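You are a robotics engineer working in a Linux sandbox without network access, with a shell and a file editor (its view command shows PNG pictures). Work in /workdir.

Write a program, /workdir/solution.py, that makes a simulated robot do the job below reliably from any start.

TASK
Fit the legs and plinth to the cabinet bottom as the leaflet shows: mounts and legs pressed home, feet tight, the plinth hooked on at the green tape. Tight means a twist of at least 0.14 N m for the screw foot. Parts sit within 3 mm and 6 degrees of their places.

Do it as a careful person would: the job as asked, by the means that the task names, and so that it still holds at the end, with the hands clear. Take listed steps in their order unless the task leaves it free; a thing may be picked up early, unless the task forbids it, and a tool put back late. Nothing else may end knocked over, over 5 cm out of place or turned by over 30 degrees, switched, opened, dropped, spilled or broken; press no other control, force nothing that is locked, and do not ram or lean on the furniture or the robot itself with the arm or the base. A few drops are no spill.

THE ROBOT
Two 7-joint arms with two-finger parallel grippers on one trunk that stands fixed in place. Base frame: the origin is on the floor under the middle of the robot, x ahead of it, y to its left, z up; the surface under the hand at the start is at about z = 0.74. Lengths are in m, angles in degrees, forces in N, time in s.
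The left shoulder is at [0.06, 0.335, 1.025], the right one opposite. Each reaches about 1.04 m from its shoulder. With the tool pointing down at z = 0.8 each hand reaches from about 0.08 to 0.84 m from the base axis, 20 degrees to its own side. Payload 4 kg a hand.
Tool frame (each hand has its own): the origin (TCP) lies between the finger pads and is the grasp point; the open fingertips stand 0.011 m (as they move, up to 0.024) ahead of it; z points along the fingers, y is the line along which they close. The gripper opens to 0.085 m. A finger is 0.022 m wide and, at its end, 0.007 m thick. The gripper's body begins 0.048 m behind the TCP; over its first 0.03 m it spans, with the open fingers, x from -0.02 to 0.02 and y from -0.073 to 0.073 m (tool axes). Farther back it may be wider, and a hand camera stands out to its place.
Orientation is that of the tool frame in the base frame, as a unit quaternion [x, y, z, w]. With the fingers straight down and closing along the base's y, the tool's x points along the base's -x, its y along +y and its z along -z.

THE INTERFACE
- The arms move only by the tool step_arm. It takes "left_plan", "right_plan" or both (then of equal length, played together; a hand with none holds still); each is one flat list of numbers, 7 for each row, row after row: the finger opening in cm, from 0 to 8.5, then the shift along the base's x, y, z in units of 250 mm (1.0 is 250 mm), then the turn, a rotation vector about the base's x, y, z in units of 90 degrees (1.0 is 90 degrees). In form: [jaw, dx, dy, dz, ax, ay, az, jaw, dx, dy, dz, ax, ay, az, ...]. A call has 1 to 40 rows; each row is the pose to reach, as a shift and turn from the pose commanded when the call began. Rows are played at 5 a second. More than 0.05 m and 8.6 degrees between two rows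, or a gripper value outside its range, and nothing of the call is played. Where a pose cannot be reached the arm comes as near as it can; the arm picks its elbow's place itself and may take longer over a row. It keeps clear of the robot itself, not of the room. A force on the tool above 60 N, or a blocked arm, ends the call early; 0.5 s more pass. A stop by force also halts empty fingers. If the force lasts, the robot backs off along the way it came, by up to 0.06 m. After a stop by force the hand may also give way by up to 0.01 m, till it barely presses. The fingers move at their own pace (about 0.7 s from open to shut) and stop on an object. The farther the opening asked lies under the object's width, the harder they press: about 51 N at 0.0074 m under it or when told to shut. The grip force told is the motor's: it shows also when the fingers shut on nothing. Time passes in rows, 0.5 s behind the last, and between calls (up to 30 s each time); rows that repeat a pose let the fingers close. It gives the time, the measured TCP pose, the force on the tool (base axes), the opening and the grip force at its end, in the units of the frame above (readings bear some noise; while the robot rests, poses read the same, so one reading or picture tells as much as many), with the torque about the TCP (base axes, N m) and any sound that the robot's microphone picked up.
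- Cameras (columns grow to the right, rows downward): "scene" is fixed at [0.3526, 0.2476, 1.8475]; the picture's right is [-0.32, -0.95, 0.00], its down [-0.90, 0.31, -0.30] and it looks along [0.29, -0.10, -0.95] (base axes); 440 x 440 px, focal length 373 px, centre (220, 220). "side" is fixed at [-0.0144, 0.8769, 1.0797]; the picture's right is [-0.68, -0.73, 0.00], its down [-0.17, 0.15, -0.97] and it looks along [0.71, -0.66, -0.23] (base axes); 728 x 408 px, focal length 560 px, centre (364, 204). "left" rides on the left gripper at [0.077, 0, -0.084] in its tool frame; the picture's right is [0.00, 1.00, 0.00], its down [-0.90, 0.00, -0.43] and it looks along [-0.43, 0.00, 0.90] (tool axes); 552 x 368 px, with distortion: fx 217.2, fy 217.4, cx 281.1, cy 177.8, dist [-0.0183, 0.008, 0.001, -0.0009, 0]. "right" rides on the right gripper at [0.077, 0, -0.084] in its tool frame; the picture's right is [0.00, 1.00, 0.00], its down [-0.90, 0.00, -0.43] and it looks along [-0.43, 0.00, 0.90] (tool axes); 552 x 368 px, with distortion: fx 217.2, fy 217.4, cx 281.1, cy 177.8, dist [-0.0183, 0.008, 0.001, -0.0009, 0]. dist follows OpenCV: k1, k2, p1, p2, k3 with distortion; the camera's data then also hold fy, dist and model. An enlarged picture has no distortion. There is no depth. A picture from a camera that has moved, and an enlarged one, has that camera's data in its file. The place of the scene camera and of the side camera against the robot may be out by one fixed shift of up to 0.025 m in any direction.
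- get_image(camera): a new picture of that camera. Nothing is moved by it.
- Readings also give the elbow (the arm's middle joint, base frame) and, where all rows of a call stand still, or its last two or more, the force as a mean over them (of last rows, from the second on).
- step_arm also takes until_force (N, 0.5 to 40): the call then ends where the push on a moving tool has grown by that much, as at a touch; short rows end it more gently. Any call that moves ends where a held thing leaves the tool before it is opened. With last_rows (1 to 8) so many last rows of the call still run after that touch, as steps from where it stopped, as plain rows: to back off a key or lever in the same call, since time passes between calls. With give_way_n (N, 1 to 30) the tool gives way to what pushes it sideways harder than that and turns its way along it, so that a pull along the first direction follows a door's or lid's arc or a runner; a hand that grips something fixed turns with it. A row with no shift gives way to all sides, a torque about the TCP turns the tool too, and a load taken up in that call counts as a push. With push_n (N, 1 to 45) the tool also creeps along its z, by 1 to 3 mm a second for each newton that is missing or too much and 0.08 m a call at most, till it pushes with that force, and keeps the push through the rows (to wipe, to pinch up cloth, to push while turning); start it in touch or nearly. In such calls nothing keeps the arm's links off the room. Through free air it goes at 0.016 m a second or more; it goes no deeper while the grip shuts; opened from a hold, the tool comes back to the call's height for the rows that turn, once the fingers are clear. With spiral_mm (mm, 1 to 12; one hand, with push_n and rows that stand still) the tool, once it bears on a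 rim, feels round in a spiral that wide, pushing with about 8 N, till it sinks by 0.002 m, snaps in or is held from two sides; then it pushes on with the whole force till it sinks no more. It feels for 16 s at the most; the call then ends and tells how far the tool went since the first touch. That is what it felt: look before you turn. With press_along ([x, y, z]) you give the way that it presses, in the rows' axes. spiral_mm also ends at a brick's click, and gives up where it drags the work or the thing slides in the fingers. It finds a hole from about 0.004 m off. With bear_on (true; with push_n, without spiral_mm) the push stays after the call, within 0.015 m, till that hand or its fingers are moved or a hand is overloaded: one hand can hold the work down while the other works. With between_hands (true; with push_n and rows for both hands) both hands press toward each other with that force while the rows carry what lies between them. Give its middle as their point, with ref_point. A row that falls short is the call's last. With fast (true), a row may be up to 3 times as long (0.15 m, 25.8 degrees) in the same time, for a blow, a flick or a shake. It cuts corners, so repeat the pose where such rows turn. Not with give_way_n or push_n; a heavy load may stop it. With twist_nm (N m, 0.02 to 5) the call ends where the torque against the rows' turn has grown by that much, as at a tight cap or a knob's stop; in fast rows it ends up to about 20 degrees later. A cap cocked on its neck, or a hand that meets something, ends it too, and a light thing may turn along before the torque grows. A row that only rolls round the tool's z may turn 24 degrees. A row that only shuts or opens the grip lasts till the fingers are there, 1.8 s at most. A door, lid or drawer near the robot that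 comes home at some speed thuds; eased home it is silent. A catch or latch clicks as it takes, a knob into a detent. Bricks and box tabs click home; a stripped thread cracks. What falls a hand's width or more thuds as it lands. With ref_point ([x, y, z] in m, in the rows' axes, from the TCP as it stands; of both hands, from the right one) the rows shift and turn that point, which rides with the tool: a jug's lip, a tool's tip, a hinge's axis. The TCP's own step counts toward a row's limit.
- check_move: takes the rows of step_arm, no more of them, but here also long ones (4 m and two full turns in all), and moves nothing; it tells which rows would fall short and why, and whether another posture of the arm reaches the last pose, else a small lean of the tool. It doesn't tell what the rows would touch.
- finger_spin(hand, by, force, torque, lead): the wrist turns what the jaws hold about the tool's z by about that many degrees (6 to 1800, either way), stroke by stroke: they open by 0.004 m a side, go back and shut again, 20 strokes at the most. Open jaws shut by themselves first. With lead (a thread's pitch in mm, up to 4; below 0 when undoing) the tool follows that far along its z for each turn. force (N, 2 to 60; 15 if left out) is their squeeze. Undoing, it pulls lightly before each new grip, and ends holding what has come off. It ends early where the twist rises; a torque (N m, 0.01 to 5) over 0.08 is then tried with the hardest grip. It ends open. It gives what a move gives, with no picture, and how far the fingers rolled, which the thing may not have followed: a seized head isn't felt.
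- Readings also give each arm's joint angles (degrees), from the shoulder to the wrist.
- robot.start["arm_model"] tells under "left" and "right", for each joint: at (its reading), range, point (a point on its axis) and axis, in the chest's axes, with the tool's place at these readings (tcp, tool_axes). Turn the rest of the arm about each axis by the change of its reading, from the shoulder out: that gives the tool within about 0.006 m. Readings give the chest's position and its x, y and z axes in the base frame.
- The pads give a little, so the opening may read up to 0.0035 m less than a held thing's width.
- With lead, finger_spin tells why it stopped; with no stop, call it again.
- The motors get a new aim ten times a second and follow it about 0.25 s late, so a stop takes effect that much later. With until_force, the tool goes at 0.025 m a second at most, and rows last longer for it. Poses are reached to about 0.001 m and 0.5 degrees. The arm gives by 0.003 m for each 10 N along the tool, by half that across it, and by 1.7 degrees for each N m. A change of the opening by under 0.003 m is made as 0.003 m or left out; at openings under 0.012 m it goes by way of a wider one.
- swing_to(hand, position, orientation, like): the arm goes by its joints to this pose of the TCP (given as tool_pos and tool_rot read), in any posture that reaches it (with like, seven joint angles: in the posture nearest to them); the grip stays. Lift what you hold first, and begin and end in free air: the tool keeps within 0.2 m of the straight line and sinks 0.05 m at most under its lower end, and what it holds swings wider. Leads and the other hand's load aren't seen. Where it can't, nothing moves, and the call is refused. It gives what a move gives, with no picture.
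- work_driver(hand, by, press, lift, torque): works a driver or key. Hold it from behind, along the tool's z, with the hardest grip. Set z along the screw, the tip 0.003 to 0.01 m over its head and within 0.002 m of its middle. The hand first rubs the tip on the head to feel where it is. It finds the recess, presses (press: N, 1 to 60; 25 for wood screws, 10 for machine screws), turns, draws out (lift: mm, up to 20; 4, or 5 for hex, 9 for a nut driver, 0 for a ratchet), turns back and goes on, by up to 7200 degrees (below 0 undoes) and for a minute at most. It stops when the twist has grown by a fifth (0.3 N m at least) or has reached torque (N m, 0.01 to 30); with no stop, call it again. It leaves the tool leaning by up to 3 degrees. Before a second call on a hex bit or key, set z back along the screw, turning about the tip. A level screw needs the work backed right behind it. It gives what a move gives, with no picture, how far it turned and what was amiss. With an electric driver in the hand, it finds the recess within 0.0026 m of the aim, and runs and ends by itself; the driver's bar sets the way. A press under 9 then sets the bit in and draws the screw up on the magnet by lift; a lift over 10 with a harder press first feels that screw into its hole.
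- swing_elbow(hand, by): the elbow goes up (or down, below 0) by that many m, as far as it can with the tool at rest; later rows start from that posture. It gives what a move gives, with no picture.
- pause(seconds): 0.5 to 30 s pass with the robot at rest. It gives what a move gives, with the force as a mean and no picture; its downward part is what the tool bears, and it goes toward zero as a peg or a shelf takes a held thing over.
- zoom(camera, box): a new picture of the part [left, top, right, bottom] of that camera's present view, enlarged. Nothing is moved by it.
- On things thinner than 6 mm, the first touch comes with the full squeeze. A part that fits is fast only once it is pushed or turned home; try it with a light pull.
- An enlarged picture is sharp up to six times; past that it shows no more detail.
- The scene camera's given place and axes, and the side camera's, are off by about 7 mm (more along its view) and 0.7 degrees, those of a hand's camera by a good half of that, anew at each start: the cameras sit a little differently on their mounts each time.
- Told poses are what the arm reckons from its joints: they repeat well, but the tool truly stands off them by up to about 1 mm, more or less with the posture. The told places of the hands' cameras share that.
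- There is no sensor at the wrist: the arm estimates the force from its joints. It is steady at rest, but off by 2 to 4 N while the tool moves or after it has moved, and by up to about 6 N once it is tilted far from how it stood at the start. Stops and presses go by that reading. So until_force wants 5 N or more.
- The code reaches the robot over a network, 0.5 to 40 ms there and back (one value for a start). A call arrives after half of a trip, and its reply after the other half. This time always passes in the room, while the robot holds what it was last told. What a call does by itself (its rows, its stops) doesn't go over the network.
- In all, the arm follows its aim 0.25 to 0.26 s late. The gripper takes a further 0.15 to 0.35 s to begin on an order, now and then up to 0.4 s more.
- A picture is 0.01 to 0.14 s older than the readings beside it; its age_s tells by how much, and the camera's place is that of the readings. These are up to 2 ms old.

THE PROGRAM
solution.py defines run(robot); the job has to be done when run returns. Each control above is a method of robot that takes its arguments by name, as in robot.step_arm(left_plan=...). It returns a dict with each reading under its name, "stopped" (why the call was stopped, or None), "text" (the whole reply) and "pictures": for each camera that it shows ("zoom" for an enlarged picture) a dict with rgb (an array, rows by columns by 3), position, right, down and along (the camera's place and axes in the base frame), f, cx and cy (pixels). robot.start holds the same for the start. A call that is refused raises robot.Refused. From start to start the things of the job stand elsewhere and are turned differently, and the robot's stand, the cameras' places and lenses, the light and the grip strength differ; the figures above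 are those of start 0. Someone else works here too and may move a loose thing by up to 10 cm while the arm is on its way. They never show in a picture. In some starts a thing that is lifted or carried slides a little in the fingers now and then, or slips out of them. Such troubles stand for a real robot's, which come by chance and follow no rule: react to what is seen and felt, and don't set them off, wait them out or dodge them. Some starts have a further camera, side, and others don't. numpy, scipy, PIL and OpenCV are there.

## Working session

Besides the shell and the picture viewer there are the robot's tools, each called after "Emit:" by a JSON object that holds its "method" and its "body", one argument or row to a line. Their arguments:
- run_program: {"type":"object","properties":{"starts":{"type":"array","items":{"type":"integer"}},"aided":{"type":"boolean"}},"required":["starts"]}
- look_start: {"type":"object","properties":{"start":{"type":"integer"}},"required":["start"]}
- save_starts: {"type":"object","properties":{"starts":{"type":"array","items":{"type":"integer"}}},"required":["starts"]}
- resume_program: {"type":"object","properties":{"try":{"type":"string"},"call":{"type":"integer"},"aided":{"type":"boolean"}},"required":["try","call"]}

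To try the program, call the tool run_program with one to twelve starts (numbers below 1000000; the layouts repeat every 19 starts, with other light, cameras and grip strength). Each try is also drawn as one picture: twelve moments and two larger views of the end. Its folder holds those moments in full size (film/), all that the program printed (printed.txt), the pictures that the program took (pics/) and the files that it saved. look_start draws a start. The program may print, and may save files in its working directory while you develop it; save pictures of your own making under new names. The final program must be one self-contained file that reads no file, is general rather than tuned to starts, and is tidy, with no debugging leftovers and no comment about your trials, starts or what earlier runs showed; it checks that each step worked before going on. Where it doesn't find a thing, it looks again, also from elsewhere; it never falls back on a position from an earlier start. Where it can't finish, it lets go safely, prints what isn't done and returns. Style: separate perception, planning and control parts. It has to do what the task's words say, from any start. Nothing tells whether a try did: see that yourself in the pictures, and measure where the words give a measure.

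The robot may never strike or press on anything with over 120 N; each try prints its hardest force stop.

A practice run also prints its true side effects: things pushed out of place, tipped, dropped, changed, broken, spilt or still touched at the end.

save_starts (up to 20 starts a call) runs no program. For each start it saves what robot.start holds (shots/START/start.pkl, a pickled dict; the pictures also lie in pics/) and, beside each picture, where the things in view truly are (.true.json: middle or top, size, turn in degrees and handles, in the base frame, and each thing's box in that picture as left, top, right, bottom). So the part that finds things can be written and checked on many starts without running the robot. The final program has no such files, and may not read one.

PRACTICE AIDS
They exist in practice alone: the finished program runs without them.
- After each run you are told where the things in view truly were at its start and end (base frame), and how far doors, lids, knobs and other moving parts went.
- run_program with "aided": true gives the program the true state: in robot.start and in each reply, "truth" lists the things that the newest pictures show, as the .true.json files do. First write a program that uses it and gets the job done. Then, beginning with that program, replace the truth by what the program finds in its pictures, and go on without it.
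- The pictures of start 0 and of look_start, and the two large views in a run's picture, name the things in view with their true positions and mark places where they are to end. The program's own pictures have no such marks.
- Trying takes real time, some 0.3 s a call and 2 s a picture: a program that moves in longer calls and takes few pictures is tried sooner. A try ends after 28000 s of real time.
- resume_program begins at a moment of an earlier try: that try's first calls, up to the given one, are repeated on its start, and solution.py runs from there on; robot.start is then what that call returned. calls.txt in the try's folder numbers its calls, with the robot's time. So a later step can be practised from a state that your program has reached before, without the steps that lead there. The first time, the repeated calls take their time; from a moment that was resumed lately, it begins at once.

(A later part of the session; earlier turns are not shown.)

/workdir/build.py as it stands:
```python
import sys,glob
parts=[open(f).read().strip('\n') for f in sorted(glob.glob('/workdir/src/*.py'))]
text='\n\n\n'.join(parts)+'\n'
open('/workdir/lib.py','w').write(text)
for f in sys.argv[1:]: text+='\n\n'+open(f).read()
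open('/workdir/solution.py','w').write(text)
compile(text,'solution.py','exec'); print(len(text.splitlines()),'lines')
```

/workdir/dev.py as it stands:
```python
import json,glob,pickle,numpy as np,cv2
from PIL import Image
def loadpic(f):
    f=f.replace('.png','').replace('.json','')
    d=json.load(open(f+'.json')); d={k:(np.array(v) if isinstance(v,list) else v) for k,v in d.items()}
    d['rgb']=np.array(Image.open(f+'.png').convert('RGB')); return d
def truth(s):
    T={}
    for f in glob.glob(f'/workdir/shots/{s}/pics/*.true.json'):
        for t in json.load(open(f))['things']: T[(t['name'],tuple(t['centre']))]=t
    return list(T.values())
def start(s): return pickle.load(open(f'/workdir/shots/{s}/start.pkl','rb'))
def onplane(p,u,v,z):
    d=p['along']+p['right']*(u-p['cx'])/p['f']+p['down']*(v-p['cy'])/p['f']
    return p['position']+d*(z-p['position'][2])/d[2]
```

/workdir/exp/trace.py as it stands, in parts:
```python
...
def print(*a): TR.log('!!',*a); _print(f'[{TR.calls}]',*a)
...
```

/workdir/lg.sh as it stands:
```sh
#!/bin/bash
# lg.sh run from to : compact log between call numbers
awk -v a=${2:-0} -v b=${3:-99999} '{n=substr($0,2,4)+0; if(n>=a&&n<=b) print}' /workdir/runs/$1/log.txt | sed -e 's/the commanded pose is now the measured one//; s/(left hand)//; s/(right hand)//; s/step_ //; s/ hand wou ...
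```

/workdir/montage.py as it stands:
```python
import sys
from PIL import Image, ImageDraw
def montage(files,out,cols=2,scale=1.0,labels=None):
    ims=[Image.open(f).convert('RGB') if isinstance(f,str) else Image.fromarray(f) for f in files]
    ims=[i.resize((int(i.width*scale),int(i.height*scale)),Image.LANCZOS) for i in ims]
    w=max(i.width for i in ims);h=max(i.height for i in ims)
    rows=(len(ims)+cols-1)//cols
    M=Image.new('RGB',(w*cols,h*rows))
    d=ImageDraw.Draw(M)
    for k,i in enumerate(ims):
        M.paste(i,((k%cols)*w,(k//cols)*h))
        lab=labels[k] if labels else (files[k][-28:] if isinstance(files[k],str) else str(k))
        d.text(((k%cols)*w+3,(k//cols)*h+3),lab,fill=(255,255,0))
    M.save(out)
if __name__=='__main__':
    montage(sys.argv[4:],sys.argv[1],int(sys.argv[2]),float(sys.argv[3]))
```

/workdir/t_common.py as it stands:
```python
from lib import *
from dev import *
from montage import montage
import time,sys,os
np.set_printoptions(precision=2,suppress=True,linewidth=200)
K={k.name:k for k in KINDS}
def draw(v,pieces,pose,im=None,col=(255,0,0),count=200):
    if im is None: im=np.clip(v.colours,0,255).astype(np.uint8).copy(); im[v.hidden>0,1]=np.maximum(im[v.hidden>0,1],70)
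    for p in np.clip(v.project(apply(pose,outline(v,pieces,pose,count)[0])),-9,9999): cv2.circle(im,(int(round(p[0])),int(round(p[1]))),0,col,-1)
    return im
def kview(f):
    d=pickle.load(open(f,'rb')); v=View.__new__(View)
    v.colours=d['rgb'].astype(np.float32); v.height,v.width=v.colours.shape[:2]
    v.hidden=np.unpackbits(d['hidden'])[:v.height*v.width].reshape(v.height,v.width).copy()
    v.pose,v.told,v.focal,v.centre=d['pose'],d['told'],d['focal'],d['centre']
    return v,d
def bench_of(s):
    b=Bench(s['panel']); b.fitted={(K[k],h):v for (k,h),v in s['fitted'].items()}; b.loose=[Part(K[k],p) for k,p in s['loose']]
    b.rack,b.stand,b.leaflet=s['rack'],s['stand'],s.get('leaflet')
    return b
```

View /workdir/view/a.jpg

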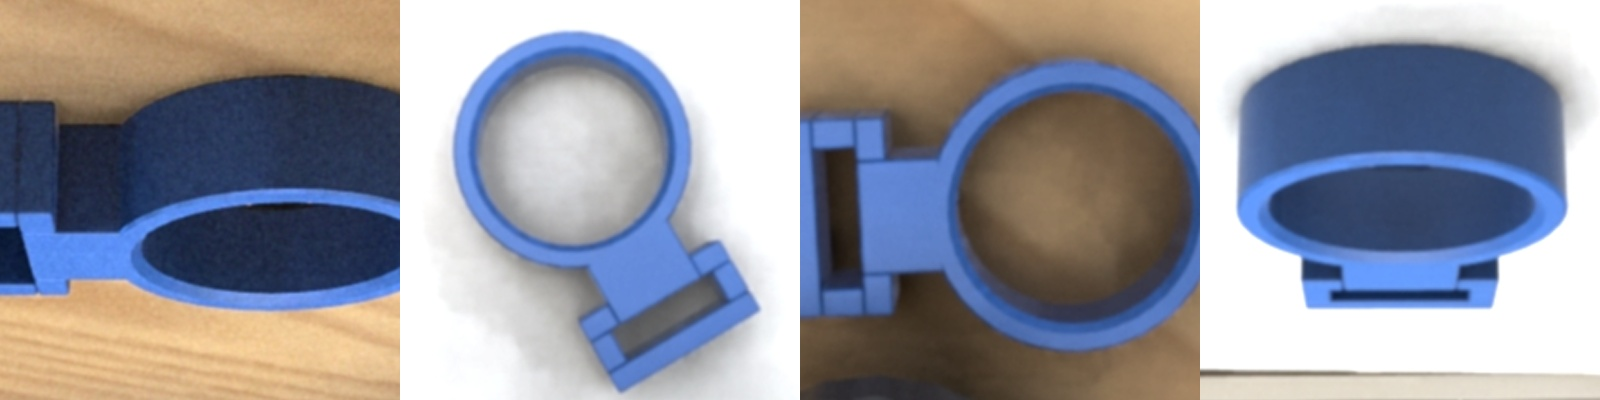

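```bash
cd /workdir; python3 - <<'E'
from t_common import *
for f in sorted(glob.glob('runs/025_start60/k05[5-9]*_*.pkl')+glob.glob('runs/025_start60/k06[0-3]*_*.pkl')):
    d=pickle.load(open(f,'rb'))
    if 'truth' in d: print(f[17:],len(d['truth']),[(t['centre'],t['yaw'],t['tilt']) for t in d['truth'] if 'clip' in t['name']])
E
W=170 ./lg.sh 025_start60 547 570 | sed 's/panel err.*yaw [^ ]*//'; python3 montage.py view/a.jpg 2 0.7 runs/025_start60/v0557_survey.jpg runs/025_start60/v0581_survey.jpg
```

```text
k0564_refind.pkl 16 [([0.502, -0.029, 0.796], 3.0, 162), ([0.889, -0.135, 0.747], -155.0, 0)]
k0587_refind.pkl 16 [([0.502, -0.029, 0.796], 3.0, 162), ([0.889, -0.135, 0.747], -155.0, 0)]
k0591_refind.pkl 16 [([0.502, -0.029, 0.796], 3.0, 162), ([0.889, -0.135, 0.747], -155.0, 0)]
k0598_held.pkl 16 [([0.502, -0.029, 0.796], 3.0, 162), ([0.889, -0.135, 0.747], -155.0, 0)]
k0599_sight.pkl 16 [([0.502, -0.029, 0.796], 3.0, 162), ([0.889, -0.135, 0.747], -155.0, 0)]
k0607_sight.pkl 16 [([0.502, -0.029, 0.796], 3.0, 162), ([0.889, -0.135, 0.747], -155.0, 0)]
k0608_seated.pkl 16 [([0.502, -0.029, 0.796], 3.0, 162), ([0.889, -0.135, 0.747], -155.0, 0)]
k0616_survey.pkl 16 [([0.502, -0.029, 0.796], 3.0, 162), ([0.889, -0.135, 0.747], -155.0, 0)]
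k0622_refind.pkl 16 [([0.502, -0.029, 0.796], 3.0, 162), ([0.889, -0.135, 0.747], -155.0, 0)]
k0631_held.pkl 16 [([0.577, 0.019, 0.919], -86.0, 180), ([0.747, 0.004, 0.793], -86.0, 0)]
k0632_sight.pkl 16 [([0.577, 0.019, 0.919], -86.0, 180), ([0.747, 0.004, 0.793], -86.0, 0)]
[ 547 808.5] DROP clip [496.3 -32.9 904.9]
[ 548 810.0] !! Trouble: the clip slipped out of the fingers.
[ 550 813.6] === clip 1 attempt 2
[ 558 820.7] survey  loose p c c f f f f missing [0, 0, 0, 0, 0] leaflet True rack True
[ 558 820.7] plan clip [ 897.4 -130.1 746.1] R cost 2.6 lean 45 w 0.0408 final True cpu 0.1
[ 564 833.6] refind clip sup 1.15 moved [ 1.5 -1.2 -0.2] err [ 1. -0.5 -1.2] tilt 0.0/0 yaw -155.0/-155.0
[ 570 842.1] DROP clip [816.3 -92.3 870.8]Traceback (most recent call last):
  File "/workdir/montage.py", line 16, in <module>
    montage(sys.argv[4:],sys.argv[1],int(sys.argv[2]),float(sys.argv[3]))
    ~~~~~~~^^^^^^^^^^^^^^^^^^^^^^^^^^^^^^^^^^^^^^^^^^^^^^^^^^^^^^^^^^^^^^
  File "/workdir/montage.py", line 4, in montage
    ims=[Image.open(f).convert('RGB') if isinstance(f,str) else Image.fromarray(f) for f in files]
         ~~~~~~~~~~^^^
    fp = builtins.open(filename, "rb")
FileNotFoundError: [Errno 2] No such file or directory: 'runs/025_start60/v0557_survey.jpg'
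```

View /workdir/view/a.jpg

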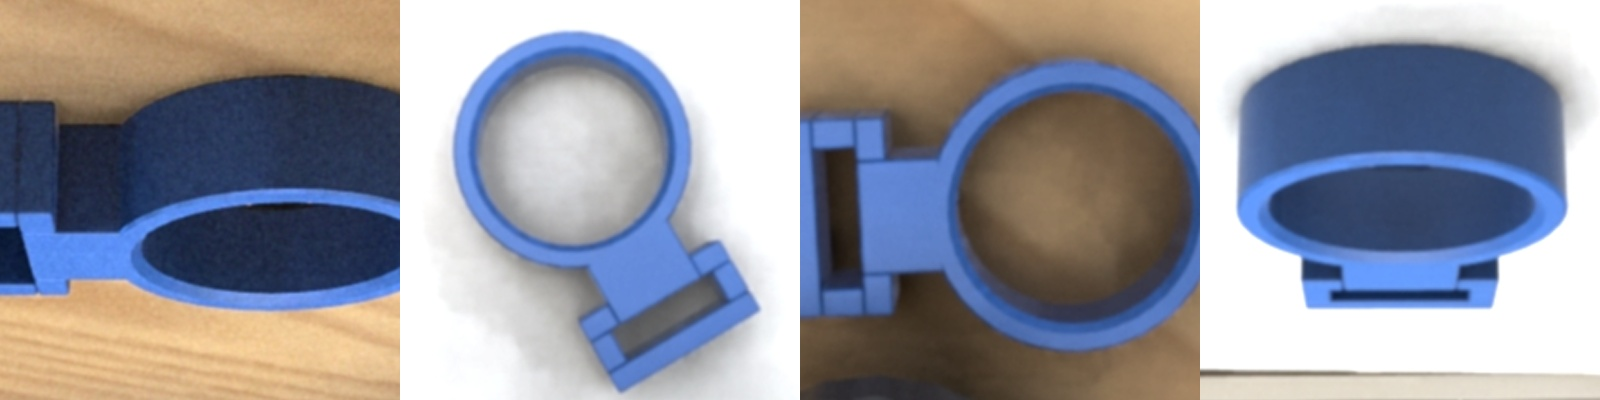

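```bash
cd /workdir && ls && wc -l src/*.py && cat dbg.sh && cat exp/drops.py && cat sm.sh
```

```text
build.py
d1.txt
d2.txt
dbg.sh
dev.py
dry.sh
e.py
ed.py
exp
lg.sh
lib.py
lib_old.py
montage.py
pics
runs
shots
sm.sh
solution.py
src
src_v0
start0
t_cal.py
t_clip.py
t_common.py
t_dbg.py
t_dry.py
t_end.py
t_far.py
t_find.py
t_fing.py
t_held.py
t_plan.py
t_refind.py
t_tab.py
t_x.py
view
    25 src/00_head.py
    93 src/10_geometry.py
   194 src/15_parts.py
   154 src/20_camera.py
   134 src/25_outline.py
   332 src/30_finding.py
   121 src/35_bench.py
   108 src/40_kinematics.py
   339 src/45_planner.py
   225 src/60_control.py
   459 src/70_job.py
  2184 total
#!/bin/bash
# usage: dbg.sh [stop_after|-] [state.pkl]
cd /workdir; : > exp/_opt.py
[ -n "$1" ] && [ "$1" != "-" ] && echo "STOP_AFTER=$1" >> exp/_opt.py
[ -n "$2" ] && python3 -c "import base64,sys;print('RESUME=%r'%base64.b64encode(open('$2','rb').read()).decode())" >> exp/_opt.py
[ -f exp/_extra.py ] && cat exp/_extra.py >> exp/_opt.py
python3 build.py exp/trace.py exp/_opt.py
# test harness: let go of carried things at random, to exercise the recovery
DROP=dict(mount=.3,leg=.25,clip=.4,foot=.4,plinth=0); MAXDROPS=7; SKIP_SCREW=True
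class D: rng=None; n=0; armed=None
def _travel(h,b,end,onward=(),f=Hand.travel):
    if D.rng is None: D.rng=np.random.default_rng(int(abs(b.panel[0,3]*1e7+b.panel[1,3]*1e9))%2**31)
    if h.load and D.n<MAXDROPS and D.rng.random()<DROP[h.load.kind.name]:
        D.armed=int(D.rng.uniform(0,1)*(offset(h.pose,end)[0]/0.035+2))
    try: f(h,b,end,onward)
    finally: D.armed=None
Hand.travel=_travel
def _play(h,poses,f=Hand.play,**o):
    if D.armed is not None and h.load:
        poses=np.asarray(poses)
        if D.armed>=len(poses): D.armed-=len(poses)
        else:
            k=D.armed; D.armed=None; D.n+=1; poses=poses[:k+4]
            plan=h._plan(poses); key=list(plan)[0]; rows=np.array(plan[key]).reshape(-1,7); rows[k:,0]=min(8.5,100*h.load.width+1.2)
            h._call('step_arm',**{key:rows.ravel().tolist()}); TR.log('DROP',h.load.kind.name,poses[min(k+2,len(poses)-1)][:3,3]*1e3)
            return f(h,[h.pose]*3)
    return f(h,poses,**o)
Hand.play=_play
if SKIP_SCREW: Assembly.screw_tight=lambda s,k,h:None
#!/bin/bash
# sm.sh run : per-start summary of a traced run
cd /workdir
for d in runs/$1_start*; do python3 - $d <<'P'
import sys,re,os
import numpy as np
d=sys.argv[1]; L=open(d+'/log.txt').read().split('\n') if os.path.exists(d+'/log.txt') else []
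tr=[re.sub(r'\[ *(\d+) .*?\] !! (Trouble: )?',r'\1 ',l)[:70] for l in L if '!!' in l]
tot=[];cur=None
for l in L:
    if '=== foot' in l or '=== plinth' in l or 'END' in l:
        if cur is not None: tot.append(cur)
        cur=None
    m=re.search(r'total (-?\d+)',l)
    if m: cur=int(m[1])
w=[]
for l in L:
    m=re.search(r'FINAL (\w+) (\d) err \[(.*?)\] tilt .*?/(\S+) yaw (\S+)/(\S+)',l)
    if m:
        e=np.linalg.norm([float(x) for x in m[3].split()]); a=0
        if m[1] in('clip','plinth'): a=abs((float(m[5])-float(m[6])+180)%360-180)
        w.append((m[1],e,a))
f=lambda ks:'%.1fmm/%.0f'%(max([e for k,e,a in w if k in ks],default=-1),max([a for k,e,a in w if k in ks],default=-1))
end=[l for l in L if 'END' in l]
print(d[5:],end[0][:13] if end else 'NO END','n',len(w),'base',f(('mount','leg','foot')),'clip',f(('clip',)),'plinth',f(('plinth',)),'feet',tot,*tr[:10],sep=' | ')
P
done
```

```bash
cd /workdir && cat src/70_job.py
```

```text
# ======================================================================================
# Job
# ======================================================================================

STEPS = ((MOUNT, (1, 3, 0, 2)), (LEG, (1, 3, 0, 2)), (CLIP, (1, 0)), (FOOT, (1, 3, 0, 2)), (PLINTH, (0,)))
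HOLE_NAMES = ("near hole at the tape", "far hole at the tape", "near hole away from the tape", "far hole away from the tape")
ATTEMPTS = 8
TIGHT, FIRM = 0.27, 0.48


class Workplace:
    """The hands, the cameras and what they know; finding, taking and putting down parts."""

    def __init__(self, robot):
        readings = dict(robot.start)
        self.hands = [Hand(robot, name, readings) for name in ("left", "right")]
        self.arms = [hand.arm for hand in self.hands]
        self.scene = Camera(robot, "scene")
        self.bench, self.overlooked = None, 0

    def use(self, index):
        """One hand, once the other is out of its way."""
        self.hands[1 - index].park(self.bench)
        return self.hands[index]

    def park(self):
        for hand in self.hands:
            hand.park(self.bench)

    def calibrate(self):
        """Find the panel, and correct all three cameras on its holes."""
        self.park()
        view = self.scene.overview()
        self.bench = Bench(find_panel(view, TABLE_HEIGHT - PANEL.low[2]))
        self.bench.survey(view)
        panel = blend(self.calibrate_hand(0), self.calibrate_hand(1), [0.5])[0]
        self.park()
        view = self.scene.overview()
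        if offset(find_panel(view, self.bench.panel[2, 3]), self.bench.panel)[0] > 0.002:
            raise Trouble("the panel moved while the cameras were calibrated")
        self.scene.correction = calibrate([view], panel, (0.02, 0.5), (0.0002, 0.05))[0]
        self.bench = Bench(panel)

    def calibrate_hand(self, index):
        """Correct one hand's camera on the holes and its own fingertips; returns the panel's pose as it sees it."""
        hand, bench, views, tips = self.use(index), self.bench, [], []
        far, near = plan_calibration(bench, hand.arm)
        hand.open_to(WIDE_OPEN)
        for tool in far:
            with contextlib.suppress(Trouble):
                hand.travel(bench, tool)
                views.append(hand.view(apply(bench.panel, HOLES), 0.045))
        hand.camera.correction, panel = calibrate(views, bench.panel, (0.004, 0.5), (0.02, 2))
        for tool in itertools.takewhile(lambda tool: not tips, near):
            with contextlib.suppress(Trouble):
                hand.travel(bench, tool)
                tips = fingertip_landmarks(hand.view(apply(hand.pose, np.vstack(pad_pieces(hand.width))), 0.012), hand.width)
        hand.camera.correction, panel = calibrate(views, panel, (0.004, 0.5), (0.02, 2), tips)
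        return panel

    def survey(self, wanted):
        """Look over the table; the hands search for what the scene camera does not show, and go round what has strayed."""
        self.park()
        bench = self.bench
        earlier = [part for part in bench.loose if not part.circled]
        bench.survey(self.scene.overview())
        lacking = not any(part.kind is wanted and not bench.doubted(part) for part in bench.loose)
        if lacking or bench.missing(*KINDS) > self.overlooked:
            for spot in search_spots(bench, camera_pose(self.scene.first)[:3, 3]):
                if not bench.missing(MOUNT, LEG, CLIP, FOOT):
                    break
                for hand in itertools.islice(self.looks(spot, 0.3), 1):
                    view = hand.view(spot + circle(0.16, 0))
                    bench.hide_known(view)
                    bench.gather(view)
            self.overlooked = bench.missing(*KINDS)
        for part in [part for part in bench.loose if part.kind in COLOUR and not part.circled and not bench.doubted(part)]:
            if earlier and not any(map(part.is_like, earlier)):
                self.look_round(part)

    def looks(self, point, distance, across=0 * UP):
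        """Bring a hand's camera to one place after another from which it sees a point, and yield that hand."""
        for index, tool in itertools.islice(plan_looks(self.bench, self.arms, point, distance, across), 5):
            hand = self.use(index)
            hand.open_to(WIDE_OPEN)
            try:
                hand.travel(self.bench, tool)
            except Trouble:
                continue
            yield hand

    def close_view(self, hand, part):
        view = hand.view(part.vertices, 0.025)
        hide_others(view, self.bench.parts(without=part), part, 0)
        return view

    def look_round(self, part):
        """Measure a part that may lie in any attitude from several sides; False if it is not made out."""
        views = [self.close_view(hand, part) for hand in itertools.islice(self.looks(part.middle, 0.22), 3)]
        found = find_tumbled(views, part, self.bench.panel) if len(views) > 1 else None
        if found:
            part.pose, part.circled, part.studied = found.pose, True, False
        return found is not None

    def locate(self, hand, part):
        """Measure a loose part anew from where the hand is; False if it lies so oddly that the hand went round it."""
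        view = self.close_view(hand, part)
        found = refind(view, part, self.bench.panel)
        filled = match(view, part.kind, part.pose)[0] if part.kind in COLOUR else 0
        if not found and part.circled and filled > 0.85:
            return True
        odd = (not found or found.support < 0.9 and not part.circled) and filled > 0.3
        if odd and self.look_round(part):
            return False
        if not found:
            self.bench.forget(part)
            raise Trouble(f"the {part.kind.name} is not where it was")
        part.studied &= found.is_like(part)
        part.pose, part.circled = found.pose, part.circled or odd
        return not odd

    def study(self, part):
        """Look closely at the plinth's ends, or at a leg to turn its pose so that z points to the threaded end."""
        if part.kind is PLINTH:
            for hand in itertools.islice(self.looks(apply(part.pose, BOARD.high[2] * UP), 0.3), 1):
                self.locate(hand, part)
        elif part.kind is LEG:
            part.pose = self.read_leg(part)
        part.studied = True

    def read_leg(self, leg):
        for hand in self.looks(leg.middle, 0.2, leg.pose[:3, 2]):
            if not self.locate(hand, leg):
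                continue
            ways, clarity = (leg.pose, reversed_leg(leg.pose)), []
            for pose in ways:
                view = hand.view(apply(pose, circle(0.016, LEG.solids[0].top - THREAD_LENGTH)), 0.012)
                hide_parts(view, [part for part in self.bench.parts(without=leg) if screens(part, view, leg)])
                clarity.append(seam_clarity(view, pose))
            if max(clarity) > max(4.5, 2 * min(clarity)):
                return ways[np.argmax(clarity)]
        raise Trouble("the leg's threaded end is not made out")

    def fetch(self, part, goal):
        """Get a part into a hand in a grasp that suits its goal, putting it down in between if need be."""
        for _ in range(7):
            if not part.studied:
                self.study(part)
            try:
                move = plan_move(self.bench, self.arms, part, goal)
            except Trouble:
                self.drag(part)
                raise
            hand = self.approach(move)
            if self.take(hand, part, move):
                if move.final:
                    return hand
                part = self.put_down(hand, move.destination)
        raise Trouble(f"no grasp of the {part.kind.name} suits its place")

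    def drag(self, part):
        """Draw a part that cannot be taken where it lies toward free room, under the shut fingers."""
        bench, shift = self.bench, plan_drag(self.bench, part)
        if shift is not None:
            top = np.append(part.middle[:2], part.vertices[:, 2].max())
            index, tool = plan_press(self.arms, top, 0, bench.things(part), shift)
            hand = self.use(index)
            hand.open_to(0)
            hand.travel(bench, shifted(tool, 0.03 * UP), [tool, shifted(tool, shift)])
            hand.feel(shifted(tool, -0.025 * UP), 6, 0.003)
            hand.wipe(shift)
            hand.move(shifted(hand.pose, 0.05 * UP), step=0.012)

    def approach(self, move):
        """Bring the open hand of a move near to where it is to grip."""
        hand = self.use(move.arm)
        hand.open_to(move.width + jaw_play(self.bench, move.pick[None], move.width)[0])
        hand.travel(self.bench, backed(move.pick, STANDOFF), [move.pick, shifted(move.pick, 0.05 * UP)])
        return hand

    def take(self, hand, part, move):
        """Look at a part from close by, grip and lift it; False if it lies so that the move must be planned anew."""
        believed = part.pose
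        if not self.locate(hand, part):
            return False
        if not part.studied:
            self.find_panel_again()
            return False
        pick = part.pose @ inverse(believed) @ move.pick
        cost = reaching(hand.arm, pick[None], 0.04, crowding(self.bench, pick[None], move.width, part))[0]
        if cost > move.cost + 1 and not np.all(np.less(offset(pick, move.pick), (0.001, 1))):
            return False
        self.grip(hand, part, pick, move.width)
        hand.move(shifted(hand.pose, 0.04 * UP), step=0.012)
        return True

    def grip(self, hand, part, pick, width):
        hand.close_in(pick)
        hand.grip(width)
        self.bench.loose.remove(part)
        hand.load = Load(part.kind, inverse(hand.pose) @ part.pose, width, part.pose)

    def check_load(self, hand):
        """See how the part sits in the fingers, as it may have slid."""
        load = hand.load
        view = hand.view(hand.held.vertices)
        hide_others(view, self.bench.parts(), hand.held, 0.001)
        grasp = find_held(view, load.kind, load.grasp)
        if grasp is not None:
            load.grasp = grasp

    def sight(self, hand, hole):
        """Correct the panel's place on a close view of one hole or what stands in it; False if that is not seen."""
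        view = hand.view(self.bench.station(hole), 0.025)
        hide_parts(view, [hand.held] if hand.load else [])
        return self.bench.sight(view, hole)

    def find_panel_again(self):
        self.park()
        self.bench.panel = find_panel(self.scene.overview(), self.bench.panel[2, 3], [self.bench.panel])

    def inspect(self, kind, hole):
        """See how a part sits that should be on the panel; if it is not seen and can have come off, it counts as lost."""
        bench = self.bench
        aim = apply(bench.seat(kind, hole), SLOT if kind is CLIP else kind.vertices[:, 2].max() * UP)
        for hand in itertools.islice(self.looks(aim, 0.27), 3):
            self.sight(hand, hole)
            target = Part(kind, bench.seat(kind, hole))
            view = hand.view(target.vertices, 0.035)
            others = [bench.part_at(*place) for place in bench.fitted if place != (kind, hole)]
            hide_others(view, bench.loose + [part for part in others if kind is not CLIP or part.kind is not MOUNT], target, 0.001)
            pose = find_seated(view, kind, target.pose)
            if pose is not None:
                return bench.record(kind, hole, pose)
        if kind is not CLIP or (FOOT, hole) not in bench.fitted:
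            del bench.fitted[kind, hole]
        raise Trouble(f"the {kind.name} is not seen on its place")

    def let_go(self, hand):
        width = hand.load.width
        hand.open_to(width + max(jaw_play(self.bench, hand.pose[None], width)[0], min(JAW_PLAYS)))
        hand.move(backed(hand.pose, STANDOFF), step=0.012)

    def put_down(self, hand, destination):
        """Set the load down until it is felt to bear; returns it as a loose part."""
        load = hand.load
        tool = plan_release(self.bench, hand.arm, load, destination, 0.04)[1]
        destination = tool @ load.grasp
        hand.travel(self.bench, shifted(tool, 0.04 * UP), [tool, backed(tool, STANDOFF)])
        self.check_load(hand)
        tool = destination @ inverse(load.grasp)
        hand.move(shifted(tool, 0.03 * UP), shifted(tool, 0.01 * UP), step=0.012)
        hand.feel(shifted(tool, -0.003 * UP), 6, 0.0015)
        self.bench.loose.append(Part(load.kind, settled(load.kind, destination), studied=True))
        self.let_go(hand)
        return self.bench.loose[-1]

    def recover(self):
        """After a trouble: put down what is held and draw back."""
        for hand in self.hands:
            with contextlib.suppress(Trouble):
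                if hand.holds():
                    self.set_aside(hand)
            with contextlib.suppress(Trouble):
                if hand.holds():
                    hand.feel(shifted(hand.pose, -0.19 * UP), 6)
            if not hand.is_at(hand.home):
                with contextlib.suppress(Trouble):
                    hand.open_to(max(hand.jaw, hand.width + min(JAW_PLAYS)))
                    hand.feel(backed(hand.pose, 0.05), 15)

    def set_aside(self, hand):
        load = hand.load
        places = staging_poses(self.bench, Part(load.kind, load.origin)) + [load.origin]
        costs = [plan_release(self.bench, hand.arm, load, place, 0.04)[0] for place in places]
        if np.isfinite(min(costs)):
            self.put_down(hand, places[np.argmin(costs)])


class Assembly(Workplace):
    """The steps of the leaflet."""

    def fit(self, kind, hole, attempt):
        """Bring one part to its hole and make it fast; a further attempt goes on from where the last one got."""
        if (kind, hole) in self.bench.fitted:
            self.find_panel_again()
            self.inspect(kind, hole)
        elif self.put_on(kind, hole, attempt):
            return
        {MOUNT: self.press_home, LEG: self.press_home, CLIP: self.set_right, FOOT: self.screw_tight,
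         PLINTH: self.set_right}[kind](kind, hole)

    def put_on(self, kind, hole, attempt):
        """Fetch a part and leave it in its place; returns whether it was heard to snap home there."""
        bench = self.bench
        self.survey(kind)
        if kind is PLINTH and attempt < ATTEMPTS - 2:
            for place in [place for place in bench.fitted if place[0] is CLIP]:
                self.set_right(*place)
        parts = rank_parts(bench, self.arms, kind, bench.seat(kind, hole))
        if not parts:
            raise Trouble(f"no {kind.name} is found")
        hand = self.fetch(parts[attempt // 2 % len(parts)], bench.seat(kind, hole))
        try:
            self.hook_on(hand, hole) if kind is PLINTH else self.enter(hand, hole)
            if kind in (MOUNT, LEG) and not hand.snapped:
                hand.press()
        except Trouble:
            if not hand.holds() and np.hypot(*(hand.held.pose - bench.seat(kind, hole))[:2, 3]) < 0.025:
                bench.record(kind, hole)
            raise
        bench.record(kind, hole, shifted(bench.seat(kind, hole), (kind is FOOT) * THREAD_TURNS * THREAD_PITCH * UP))
        snapped = hand.snapped and kind in (MOUNT, LEG)
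        self.let_go(hand)
        return snapped

    def line_up(self, hand, hole):
        """Look at the load and at its place from close by; returns the tool pose that would seat it."""
        bench, load = self.bench, hand.load
        entry = ENTRY[load.kind] * UP
        for again in (True, False):
            cost, tool = plan_release(bench, hand.arm, load, bench.seat(load.kind, hole), entry[2] + 0.01)
            if not np.isfinite(cost):
                raise Trouble(f"the {load.kind.name} cannot be fitted as it is held")
            seat = inverse(bench.panel) @ tool @ load.grasp
            hover = plan_hover(bench, hand.arm, load, tool, bench.station(hole), hole)
            hand.travel(bench, hover, [shifted(tool, entry + 0.025 * UP), tool, backed(tool, STANDOFF)])
            self.check_load(hand)
            if self.sight(hand, hole) or not again:
                return bench.panel @ seat @ inverse(load.grasp)
            self.find_panel_again()

    def enter(self, hand, hole):
        """Feel the load into its hole, or onto its leg, as far as it goes with a light push."""
        kind = hand.load.kind
        for radius in (3, 5, 5):
            tool = self.line_up(hand, hole)
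            above, mouth = (shifted(tool, (ENTRY[kind] + height) * UP) for height in (0.025, 0.005))
            hand.move(above, mouth, step=0.012)
            height, goal = np.inf, tool[2, 3] + ENTERED[kind]
            while hand.pose[2, 3] < height - 0.003:
                height = hand.pose[2, 3]
                hand.feel(shifted(hand.pose, (goal - 0.005 - height) * UP), 7, 0.003)
                if hand.pose[2, 3] > goal and not hand.snapped:
                    hand.seek(radius)
                if hand.pose[2, 3] < goal or hand.snapped:
                    return
            hand.move(shifted(hand.pose, (above[2, 3] - hand.pose[2, 3]) * UP), step=0.008)
        raise Trouble(f"the {kind.name} does not go on")

    def hook_on(self, hand, hole):
        """Lower the plinth's tongues into the clips' slots."""
        for _ in range(2):
            tool = self.line_up(hand, hole)
            outward, mouth = -self.bench.panel[:3, 1], shifted(tool, (ENTRY[PLINTH] + 0.008) * UP)
            hand.move(shifted(mouth, 0.012 * outward + 0.02 * UP), shifted(mouth, 0.012 * outward), step=0.012)
            for shift in (0, 0.0015, -0.0015, 0.003, -0.003):
                hand.feel(shifted(mouth, shift * outward), 8, 0.003)
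                hand.feel(shifted(tool, shift * outward - 0.004 * UP), 8, 0.002)
                if hand.pose[2, 3] < tool[2, 3] + ENTERED[PLINTH]:
                    return
                hand.move(shifted(mouth, shift * outward), step=0.008)
            hand.move(shifted(mouth, 0.03 * outward), step=0.008)
        raise Trouble("the plinth's tongues do not find the slots")

    def press_home(self, kind, hole):
        """Press on top of a mount or leg with the fingertips, until it snaps or is felt to be down."""
        opening, top = {MOUNT: 0.031, LEG: 0.012}[kind], kind.vertices[:, 2].max()
        index, tool = plan_press(self.arms, apply(self.bench.seat(kind, hole), top * UP), opening, self.bench.things(but_hole=hole))
        hand = self.use(index)
        hand.open_to(opening)
        hand.travel(self.bench, shifted(tool, 0.04 * UP), [tool])
        if hand.feel(shifted(tool, -0.006 * UP), 7, 0.003) > 0.001:
            hand.press()
        height = hand.pose[2, 3] - tool[2, 3]
        hand.move(shifted(tool, 0.05 * UP), step=0.012)
        if not hand.snapped and not -0.004 < height < 0.0015:
            raise Trouble(f"the {kind.name} does not go home")
        self.bench.record(kind, hole)

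    def set_right(self, kind, hole):
        """See that a clip's slot faces outward, or that the plinth stands in its place; if not, correct it."""
        bench = self.bench
        for _ in range(6):
            self.inspect(kind, hole)
            part, seat = bench.part_at(kind, hole), bench.seat(kind, hole)
            shift, angle = (part.pose - seat)[:3, 3], offset(part.pose, seat)[1]
            if angle < 4.5 and np.hypot(*shift[:2]) < 0.002 and shift[2] < 0.004:
                return
            goal = blend(part.pose, seat, [40 / max(angle, 40)])[0]
            with bench.loosened(kind, hole) as part:
                move = plan_move(bench, self.arms, part, goal, direct=True)
                hand = self.approach(move)
                self.grip(hand, part, move.pick, move.width)
                hand.feel(shifted(goal @ inverse(hand.load.grasp), 0.0005 * UP), 12, 0.001)
                self.let_go(hand)
        raise Trouble(f"the {kind.name} does not stay in its place")

    def screw_tight(self, kind, hole):
        """Turn a foot clockwise, stroke by stroke, until the twist stops it again and again at the same angle.

        If some of the thread should still be left then, a last short stroke is made with more twist.
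        """
        bench, width = self.bench, kind.holds[0].width
        for index, tools in plan_strokes(bench, self.arms, hole)[:4]:
            hand = self.use(index)
            hand.open_to(width + max(JAW_PLAYS))
            with contextlib.suppress(Trouble):
                hand.travel(bench, backed(tools[0], STANDOFF), tools[::3])
                break
        else:
            raise Trouble("the foot cannot be reached to turn it")
        tools = inverse(bench.part_at(kind, hole).pose) @ tools
        self.sight(hand, hole)
        foot, panel, stalls = bench.part_at(kind, hole).pose, bench.panel, []
        left = (foot[2, 3] - bench.seat(kind, hole)[2, 3]) / THREAD_PITCH * 360
        hand.close_in(foot @ tools[0])
        for _ in range(60):
            angle, stopped = hand.twist(foot @ tools, width, TIGHT, max(left, 0) + 14)
            foot, left = shifted(foot, -angle / 360 * THREAD_PITCH * UP), left - angle
            stalls = stalls[-2:] + [angle] if stopped else []
            tight = len(stalls) == 3 and sum(stalls) < 5
            if tight or left < -25:
                break
        if tight and left > 3:
            hand.twist(foot @ tools, width, FIRM, min(left, 14) + 2)
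        hand.move(backed(hand.pose, STANDOFF), step=0.012)
        if not tight:
            self.find_panel_again()
            if offset(bench.panel, panel)[1] < 8:
                raise Trouble("the foot does not get tight")
        bench.record(kind, hole)

    def persist(self, step):
        """Try a step again, after a fresh look, as long as there is hope."""
        for attempt in range(ATTEMPTS):
            try:
                return step(attempt)
            except Trouble as trouble:
                print(f"Trouble: {trouble}.")
                self.recover()
        raise Trouble("it does not work out")

    def work(self):
        todo = [(kind, hole) for kind, holes in STEPS for hole in holes]
        try:
            self.persist(lambda attempt: self.calibrate())
            while todo:
                self.persist(functools.partial(self.fit, *todo[0]))
                todo.pop(0)
        except Trouble:
            print("Not done: " + "; ".join(kind.name if kind is PLINTH else f"{kind.name} at the {HOLE_NAMES[hole]}"
                                           for kind, hole in todo))
        with contextlib.suppress(Trouble):
            self.park()


def run(robot):
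    Assembly(robot).work()
```

```bash
cd /workdir && rm -f exp/_extra.py && ./dbg.sh && cat src/60_control.py
```

```text
2359 lines
# ======================================================================================
# Control
# ======================================================================================

WIDE_OPEN = 0.085
SQUEEZE = 0.010
COMPLIANCE = np.array([0.00015, 0.00015, 0.0003])
PRESS_HOME = 45
PRESS_LIGHTLY = 10


class Camera:
    """One camera with its calibration; it takes enlarged pictures, which have no distortion."""

    def __init__(self, robot, name):
        self.robot, self.name, self.first = robot, name, robot.start["pictures"][name]
        self.size = np.array(np.shape(self.first["rgb"])[1::-1], float)
        self.correction, self.balance = np.eye(4), colour_balance(self.first)

    def picture(self, middle, magnification):
        half = self.size / 2 / magnification
        middle = np.clip(middle, half, self.size - half)
        box = np.concatenate([middle - half, middle + half]).tolist()
        picture = self.robot.zoom(camera=self.name, box=box)["pictures"]["zoom"]
        return dict(picture, rgb=balanced(picture["rgb"], self.balance))

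    def close_up(self, told, points, margin):
        """A view that shows the points with a margin (metres) round them."""
        local = apply(inverse(told @ self.correction), points)
        depth = np.maximum(local[:, 2:], 0.03)
        low, high = (np.clip(self.first["f"] * (local[:, :2] + side * margin) / depth + [self.first["cx"], self.first["cy"]],
                             0, self.size) for side in (-1, 1))
        low, high = low.min(axis=0), high.max(axis=0)
        picture = self.picture((low + high) / 2, np.clip(np.min(self.size / (high - low + 1)), 1, 6))
        return View(picture, told, self.correction)

    def overview(self):
        """All that a fixed camera sees, at twice its resolution."""
        tiles = [self.picture(self.size * corner, 2) for corner in itertools.product((0.25, 0.75), repeat=2)]
        return View(stitch([self.picture(self.size / 2, 1), *tiles], 2), camera_pose(self.first), self.correction)


class Hand:
    """One arm with its gripper and camera."""

    def __init__(self, robot, name, readings):
        self.robot, self.name, self.readings = robot, name, readings
        chest = frame(readings["chest position"], np.array(readings["chest axes"]).T)
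        self.arm = ArmModel(robot.start["arm_model"][name], chest)
        self.camera = Camera(robot, name)
        self.home = frame([0.25, 0.68 * self.arm.outward, 1.08], leaning(50 * self.arm.outward, 0))
        self.jaw, self.load, self.snapped = WIDE_OPEN, None, False

    def _read(self, key):
        return np.array(self.readings[f"{self.name}_{key}"], float)

    @property
    def pose(self):
        return frame(self._read("tool_pos"), Rotation.from_quat(self._read("tool_rot")).as_matrix())

    @property
    def joints(self):
        return self._read("joint angles")

    @property
    def width(self):
        return float(self._read("width"))

    def holds(self):
        return self.load is not None and abs(self.width - self.load.width) < SQUEEZE / 2

    @property
    def held(self):
        return Part(self.load.kind, self.pose @ self.load.grasp)

    def spheres(self):
        spheres = hand_spheres(max(self.width, self.jaw))
        return spheres if self.load is None else np.vstack([spheres, skin_spheres(self.load.kind, self.load.grasp)])

    def view(self, points, margin=0.015):
        """A close view of some points, in which the gripper is ruled out."""
        view = self.camera.close_up(self.pose @ CAMERA_IN_TOOL, points, margin)
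        view.hide(pad_pieces(self.width) + linkage_pieces(self.width), self.pose, 0.001)
        return view

    def _call(self, tool, **arguments):
        try:
            reply = getattr(self.robot, tool)(**arguments)
        except self.robot.Refused as refusal:
            raise Trouble(f"{tool} was refused: {refusal}") from None
        self.readings.update(reply)
        self.snapped |= "heard: snap" in reply["text"]
        return reply

    def _plan(self, poses):
        """The rows that lead through the poses from where the tool is."""
        spins = rotation_vector(poses[:, :3, :3] @ self.pose[:3, :3].T)
        for row in range(1, len(spins)):
            spins[row] = min(spins[row], spins[row] - 360 * unit(spins[row]), key=lambda s: np.linalg.norm(s - spins[row - 1]))
        rows = np.column_stack([np.full(len(poses), 100 * self.jaw), (poses[:, :3, 3] - self.pose[:3, 3]) / 0.25, spins / 90])
        return {f"{self.name}_plan": rows.ravel().tolist()}

    def play(self, poses, **options):
        reply = self._call("step_arm", **self._plan(np.asarray(poses)), **options)
        if self.load and not self.holds():
            raise Trouble(f"the {self.load.kind.name} slipped out of the fingers")
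        return reply

    def open_to(self, opening):
        self.jaw, self.load, self.snapped = min(opening, WIDE_OPEN), None, False
        self.play([self.pose])

    def grip(self, width):
        """Shut the fingers hard on a thing of this width, and check that they found it."""
        self.open_to(width - SQUEEZE)
        if abs(self.width - width) > 0.004:
            raise Trouble("the fingers did not find the part")

    def move(self, *waypoints, step=0.035):
        """Go through free air on straight ways."""
        poses = along([self.pose, *waypoints], step)
        for first in range(0, len(poses), 16):
            rows = poses[first:first + 16]
            stopped = self.play(rows)["stopped"]
            for _ in range(2):
                if not self.is_at(rows[-1]) and (not stopped or "left the tool" in stopped):
                    stopped = self.play(along([self.pose, rows[-1]], step)[:16])["stopped"]
            if stopped or not self.is_at(rows[-1]):
                raise Trouble(f"the {self.name} hand did not arrive: {stopped or 'out of reach'}")

    def is_at(self, pose):
        return np.all(np.less(offset(self.pose, pose), (0.003, 2)))

    def feel(self, pose, force=8, step=0.005):
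        """Go straight to a pose unless something is touched; returns how far short of it the tool stands."""
        self.play(along([self.pose, pose], step, 3)[:40], until_force=force)
        return offset(self.pose, pose)[0]

    def close_in(self, pose):
        """Bring the open fingers round a part, gently."""
        self.move(backed(pose, 0.05))
        if all(self.feel(pose) > 0.002 for _ in range(2)):
            raise Trouble("something is in the fingers' way")

    def seek(self, radius):
        """Feel round in a spiral (radius in mm) until what is held sinks into an opening."""
        self.play([self.pose] * 5, push_n=PRESS_LIGHTLY, spiral_mm=radius, press_along=[0, 0, -1])

    def wipe(self, shift):
        """Move sideways while bearing lightly down."""
        self.play(along([self.pose, shifted(self.pose, shift)], 0.004), push_n=PRESS_LIGHTLY, press_along=[0, 0, -1])

    def press(self):
        """Push firmly straight down, harder still if nothing snaps home, and ease off again."""
        free = self._read("wrist_force")
        self.play([self.pose] * 12, push_n=PRESS_HOME, press_along=[0, 0, -1])
        if not self.snapped:
            self.play([shifted(self.pose, -0.0003 * row * UP) for row in range(1, 9)])
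        axes = self.pose[:3, :3]
        give = axes @ (COMPLIANCE * (axes.T @ (self._read("wrist_force") - free)))
        self.play([shifted(self.pose, share * give) for share in (0.5, 1)])

    def twist(self, stroke, width, torque, limit):
        """Grip a thing, turn it clockwise down its thread by the limit angle at most, let go and turn back.

        The stroke is slow if the limit is near. Returns the angle turned, and whether the torque stopped the hand.
        """
        self.grip(width)
        start = self.pose
        poses = stroke[1:] if limit > offset(stroke[0], stroke[-1])[1] + 45 else along(stroke, 0.05, 2.6)[:40]
        angles = np.array([offset(pose, stroke[0])[1] for pose in poses])
        stopped = self.play(shifted(poses, -np.outer(angles / 360 * THREAD_PITCH, UP))[angles < limit], twist_nm=torque)["stopped"]
        angle = offset(self.pose, start)[1]
        self.open_to(width + max(JAW_PLAYS))
        back = stroke[int(np.clip(angle / STROKE_STEP - 0.5, 0, len(stroke) - 1))::-1]
        self.move(*shifted(back, -angle / 360 * THREAD_PITCH * UP))
        return angle, bool(stopped)

    def can_follow(self, waypoints):
        poses = along([self.pose, *waypoints], 0.02, 5)
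        poses = poses[np.unique(np.linspace(0, len(poses) - 1, 40).round().astype(int))]
        return f"{self.name} hand would fall short" not in self._call("check_move", **self._plan(poses))

    def swing(self, pose, like):
        """Go by the joints to a pose, in the posture nearest to the given joint angles; False if the arm cannot."""
        try:
            reply = self._call("swing_to", hand=self.name, position=pose[:3, 3].tolist(), like=like.tolist(),
                               orientation=Rotation.from_matrix(pose[:3, :3]).as_quat().tolist())
        except Trouble:
            return False
        if reply["stopped"]:
            raise Trouble(f"the {self.name} arm was stopped: {reply['stopped']}")
        return True

    def _glide(self, paths, onward=()):
        """Take the first of some paths from whose end the arm can also go onward; False if there is none."""
        for path in itertools.islice(paths, 3):
            if self.can_follow([*path, *onward]):
                self.move(*path)
                return True
        return False

    def rise(self, bench):
        """Go aloft, where the arm can swing; False if there is no way."""
        return any(self._glide(plan_paths(bench, self.arm, self.joints, self.pose, aloft, (), self.spheres()))
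                   for aloft in plan_aloft(self.arm, self.pose))

    def travel(self, bench, end, onward=()):
        """Go to a pose clear of all that is known, changing the arm's posture aloft if need be."""
        arm, spheres = self.arm, self.spheres()
        if self._glide(plan_paths(bench, arm, self.joints, self.pose, end, onward, spheres), onward):
            return
        descents = list(itertools.islice(plan_descents(bench, arm, self.joints, end, onward, spheres), 3))
        if descents and (self.is_at(self.home) or self.rise(bench)):
            for aloft, posture, path in descents:
                if self.swing(aloft, posture) and self._glide([path], onward):
                    return
        raise Trouble(f"the {self.name} hand finds no way")

    def park(self, bench=None):
        """Get out of the scene camera's view and the other hand's way."""
        if self.is_at(self.home):
            return
        if not ((bench is None or self.rise(bench)) and self.swing(self.home, next(self.arm.ranked_postures(self.home, np.zeros(7))))):
            raise Trouble(f"the {self.name} hand finds no way aside")
```

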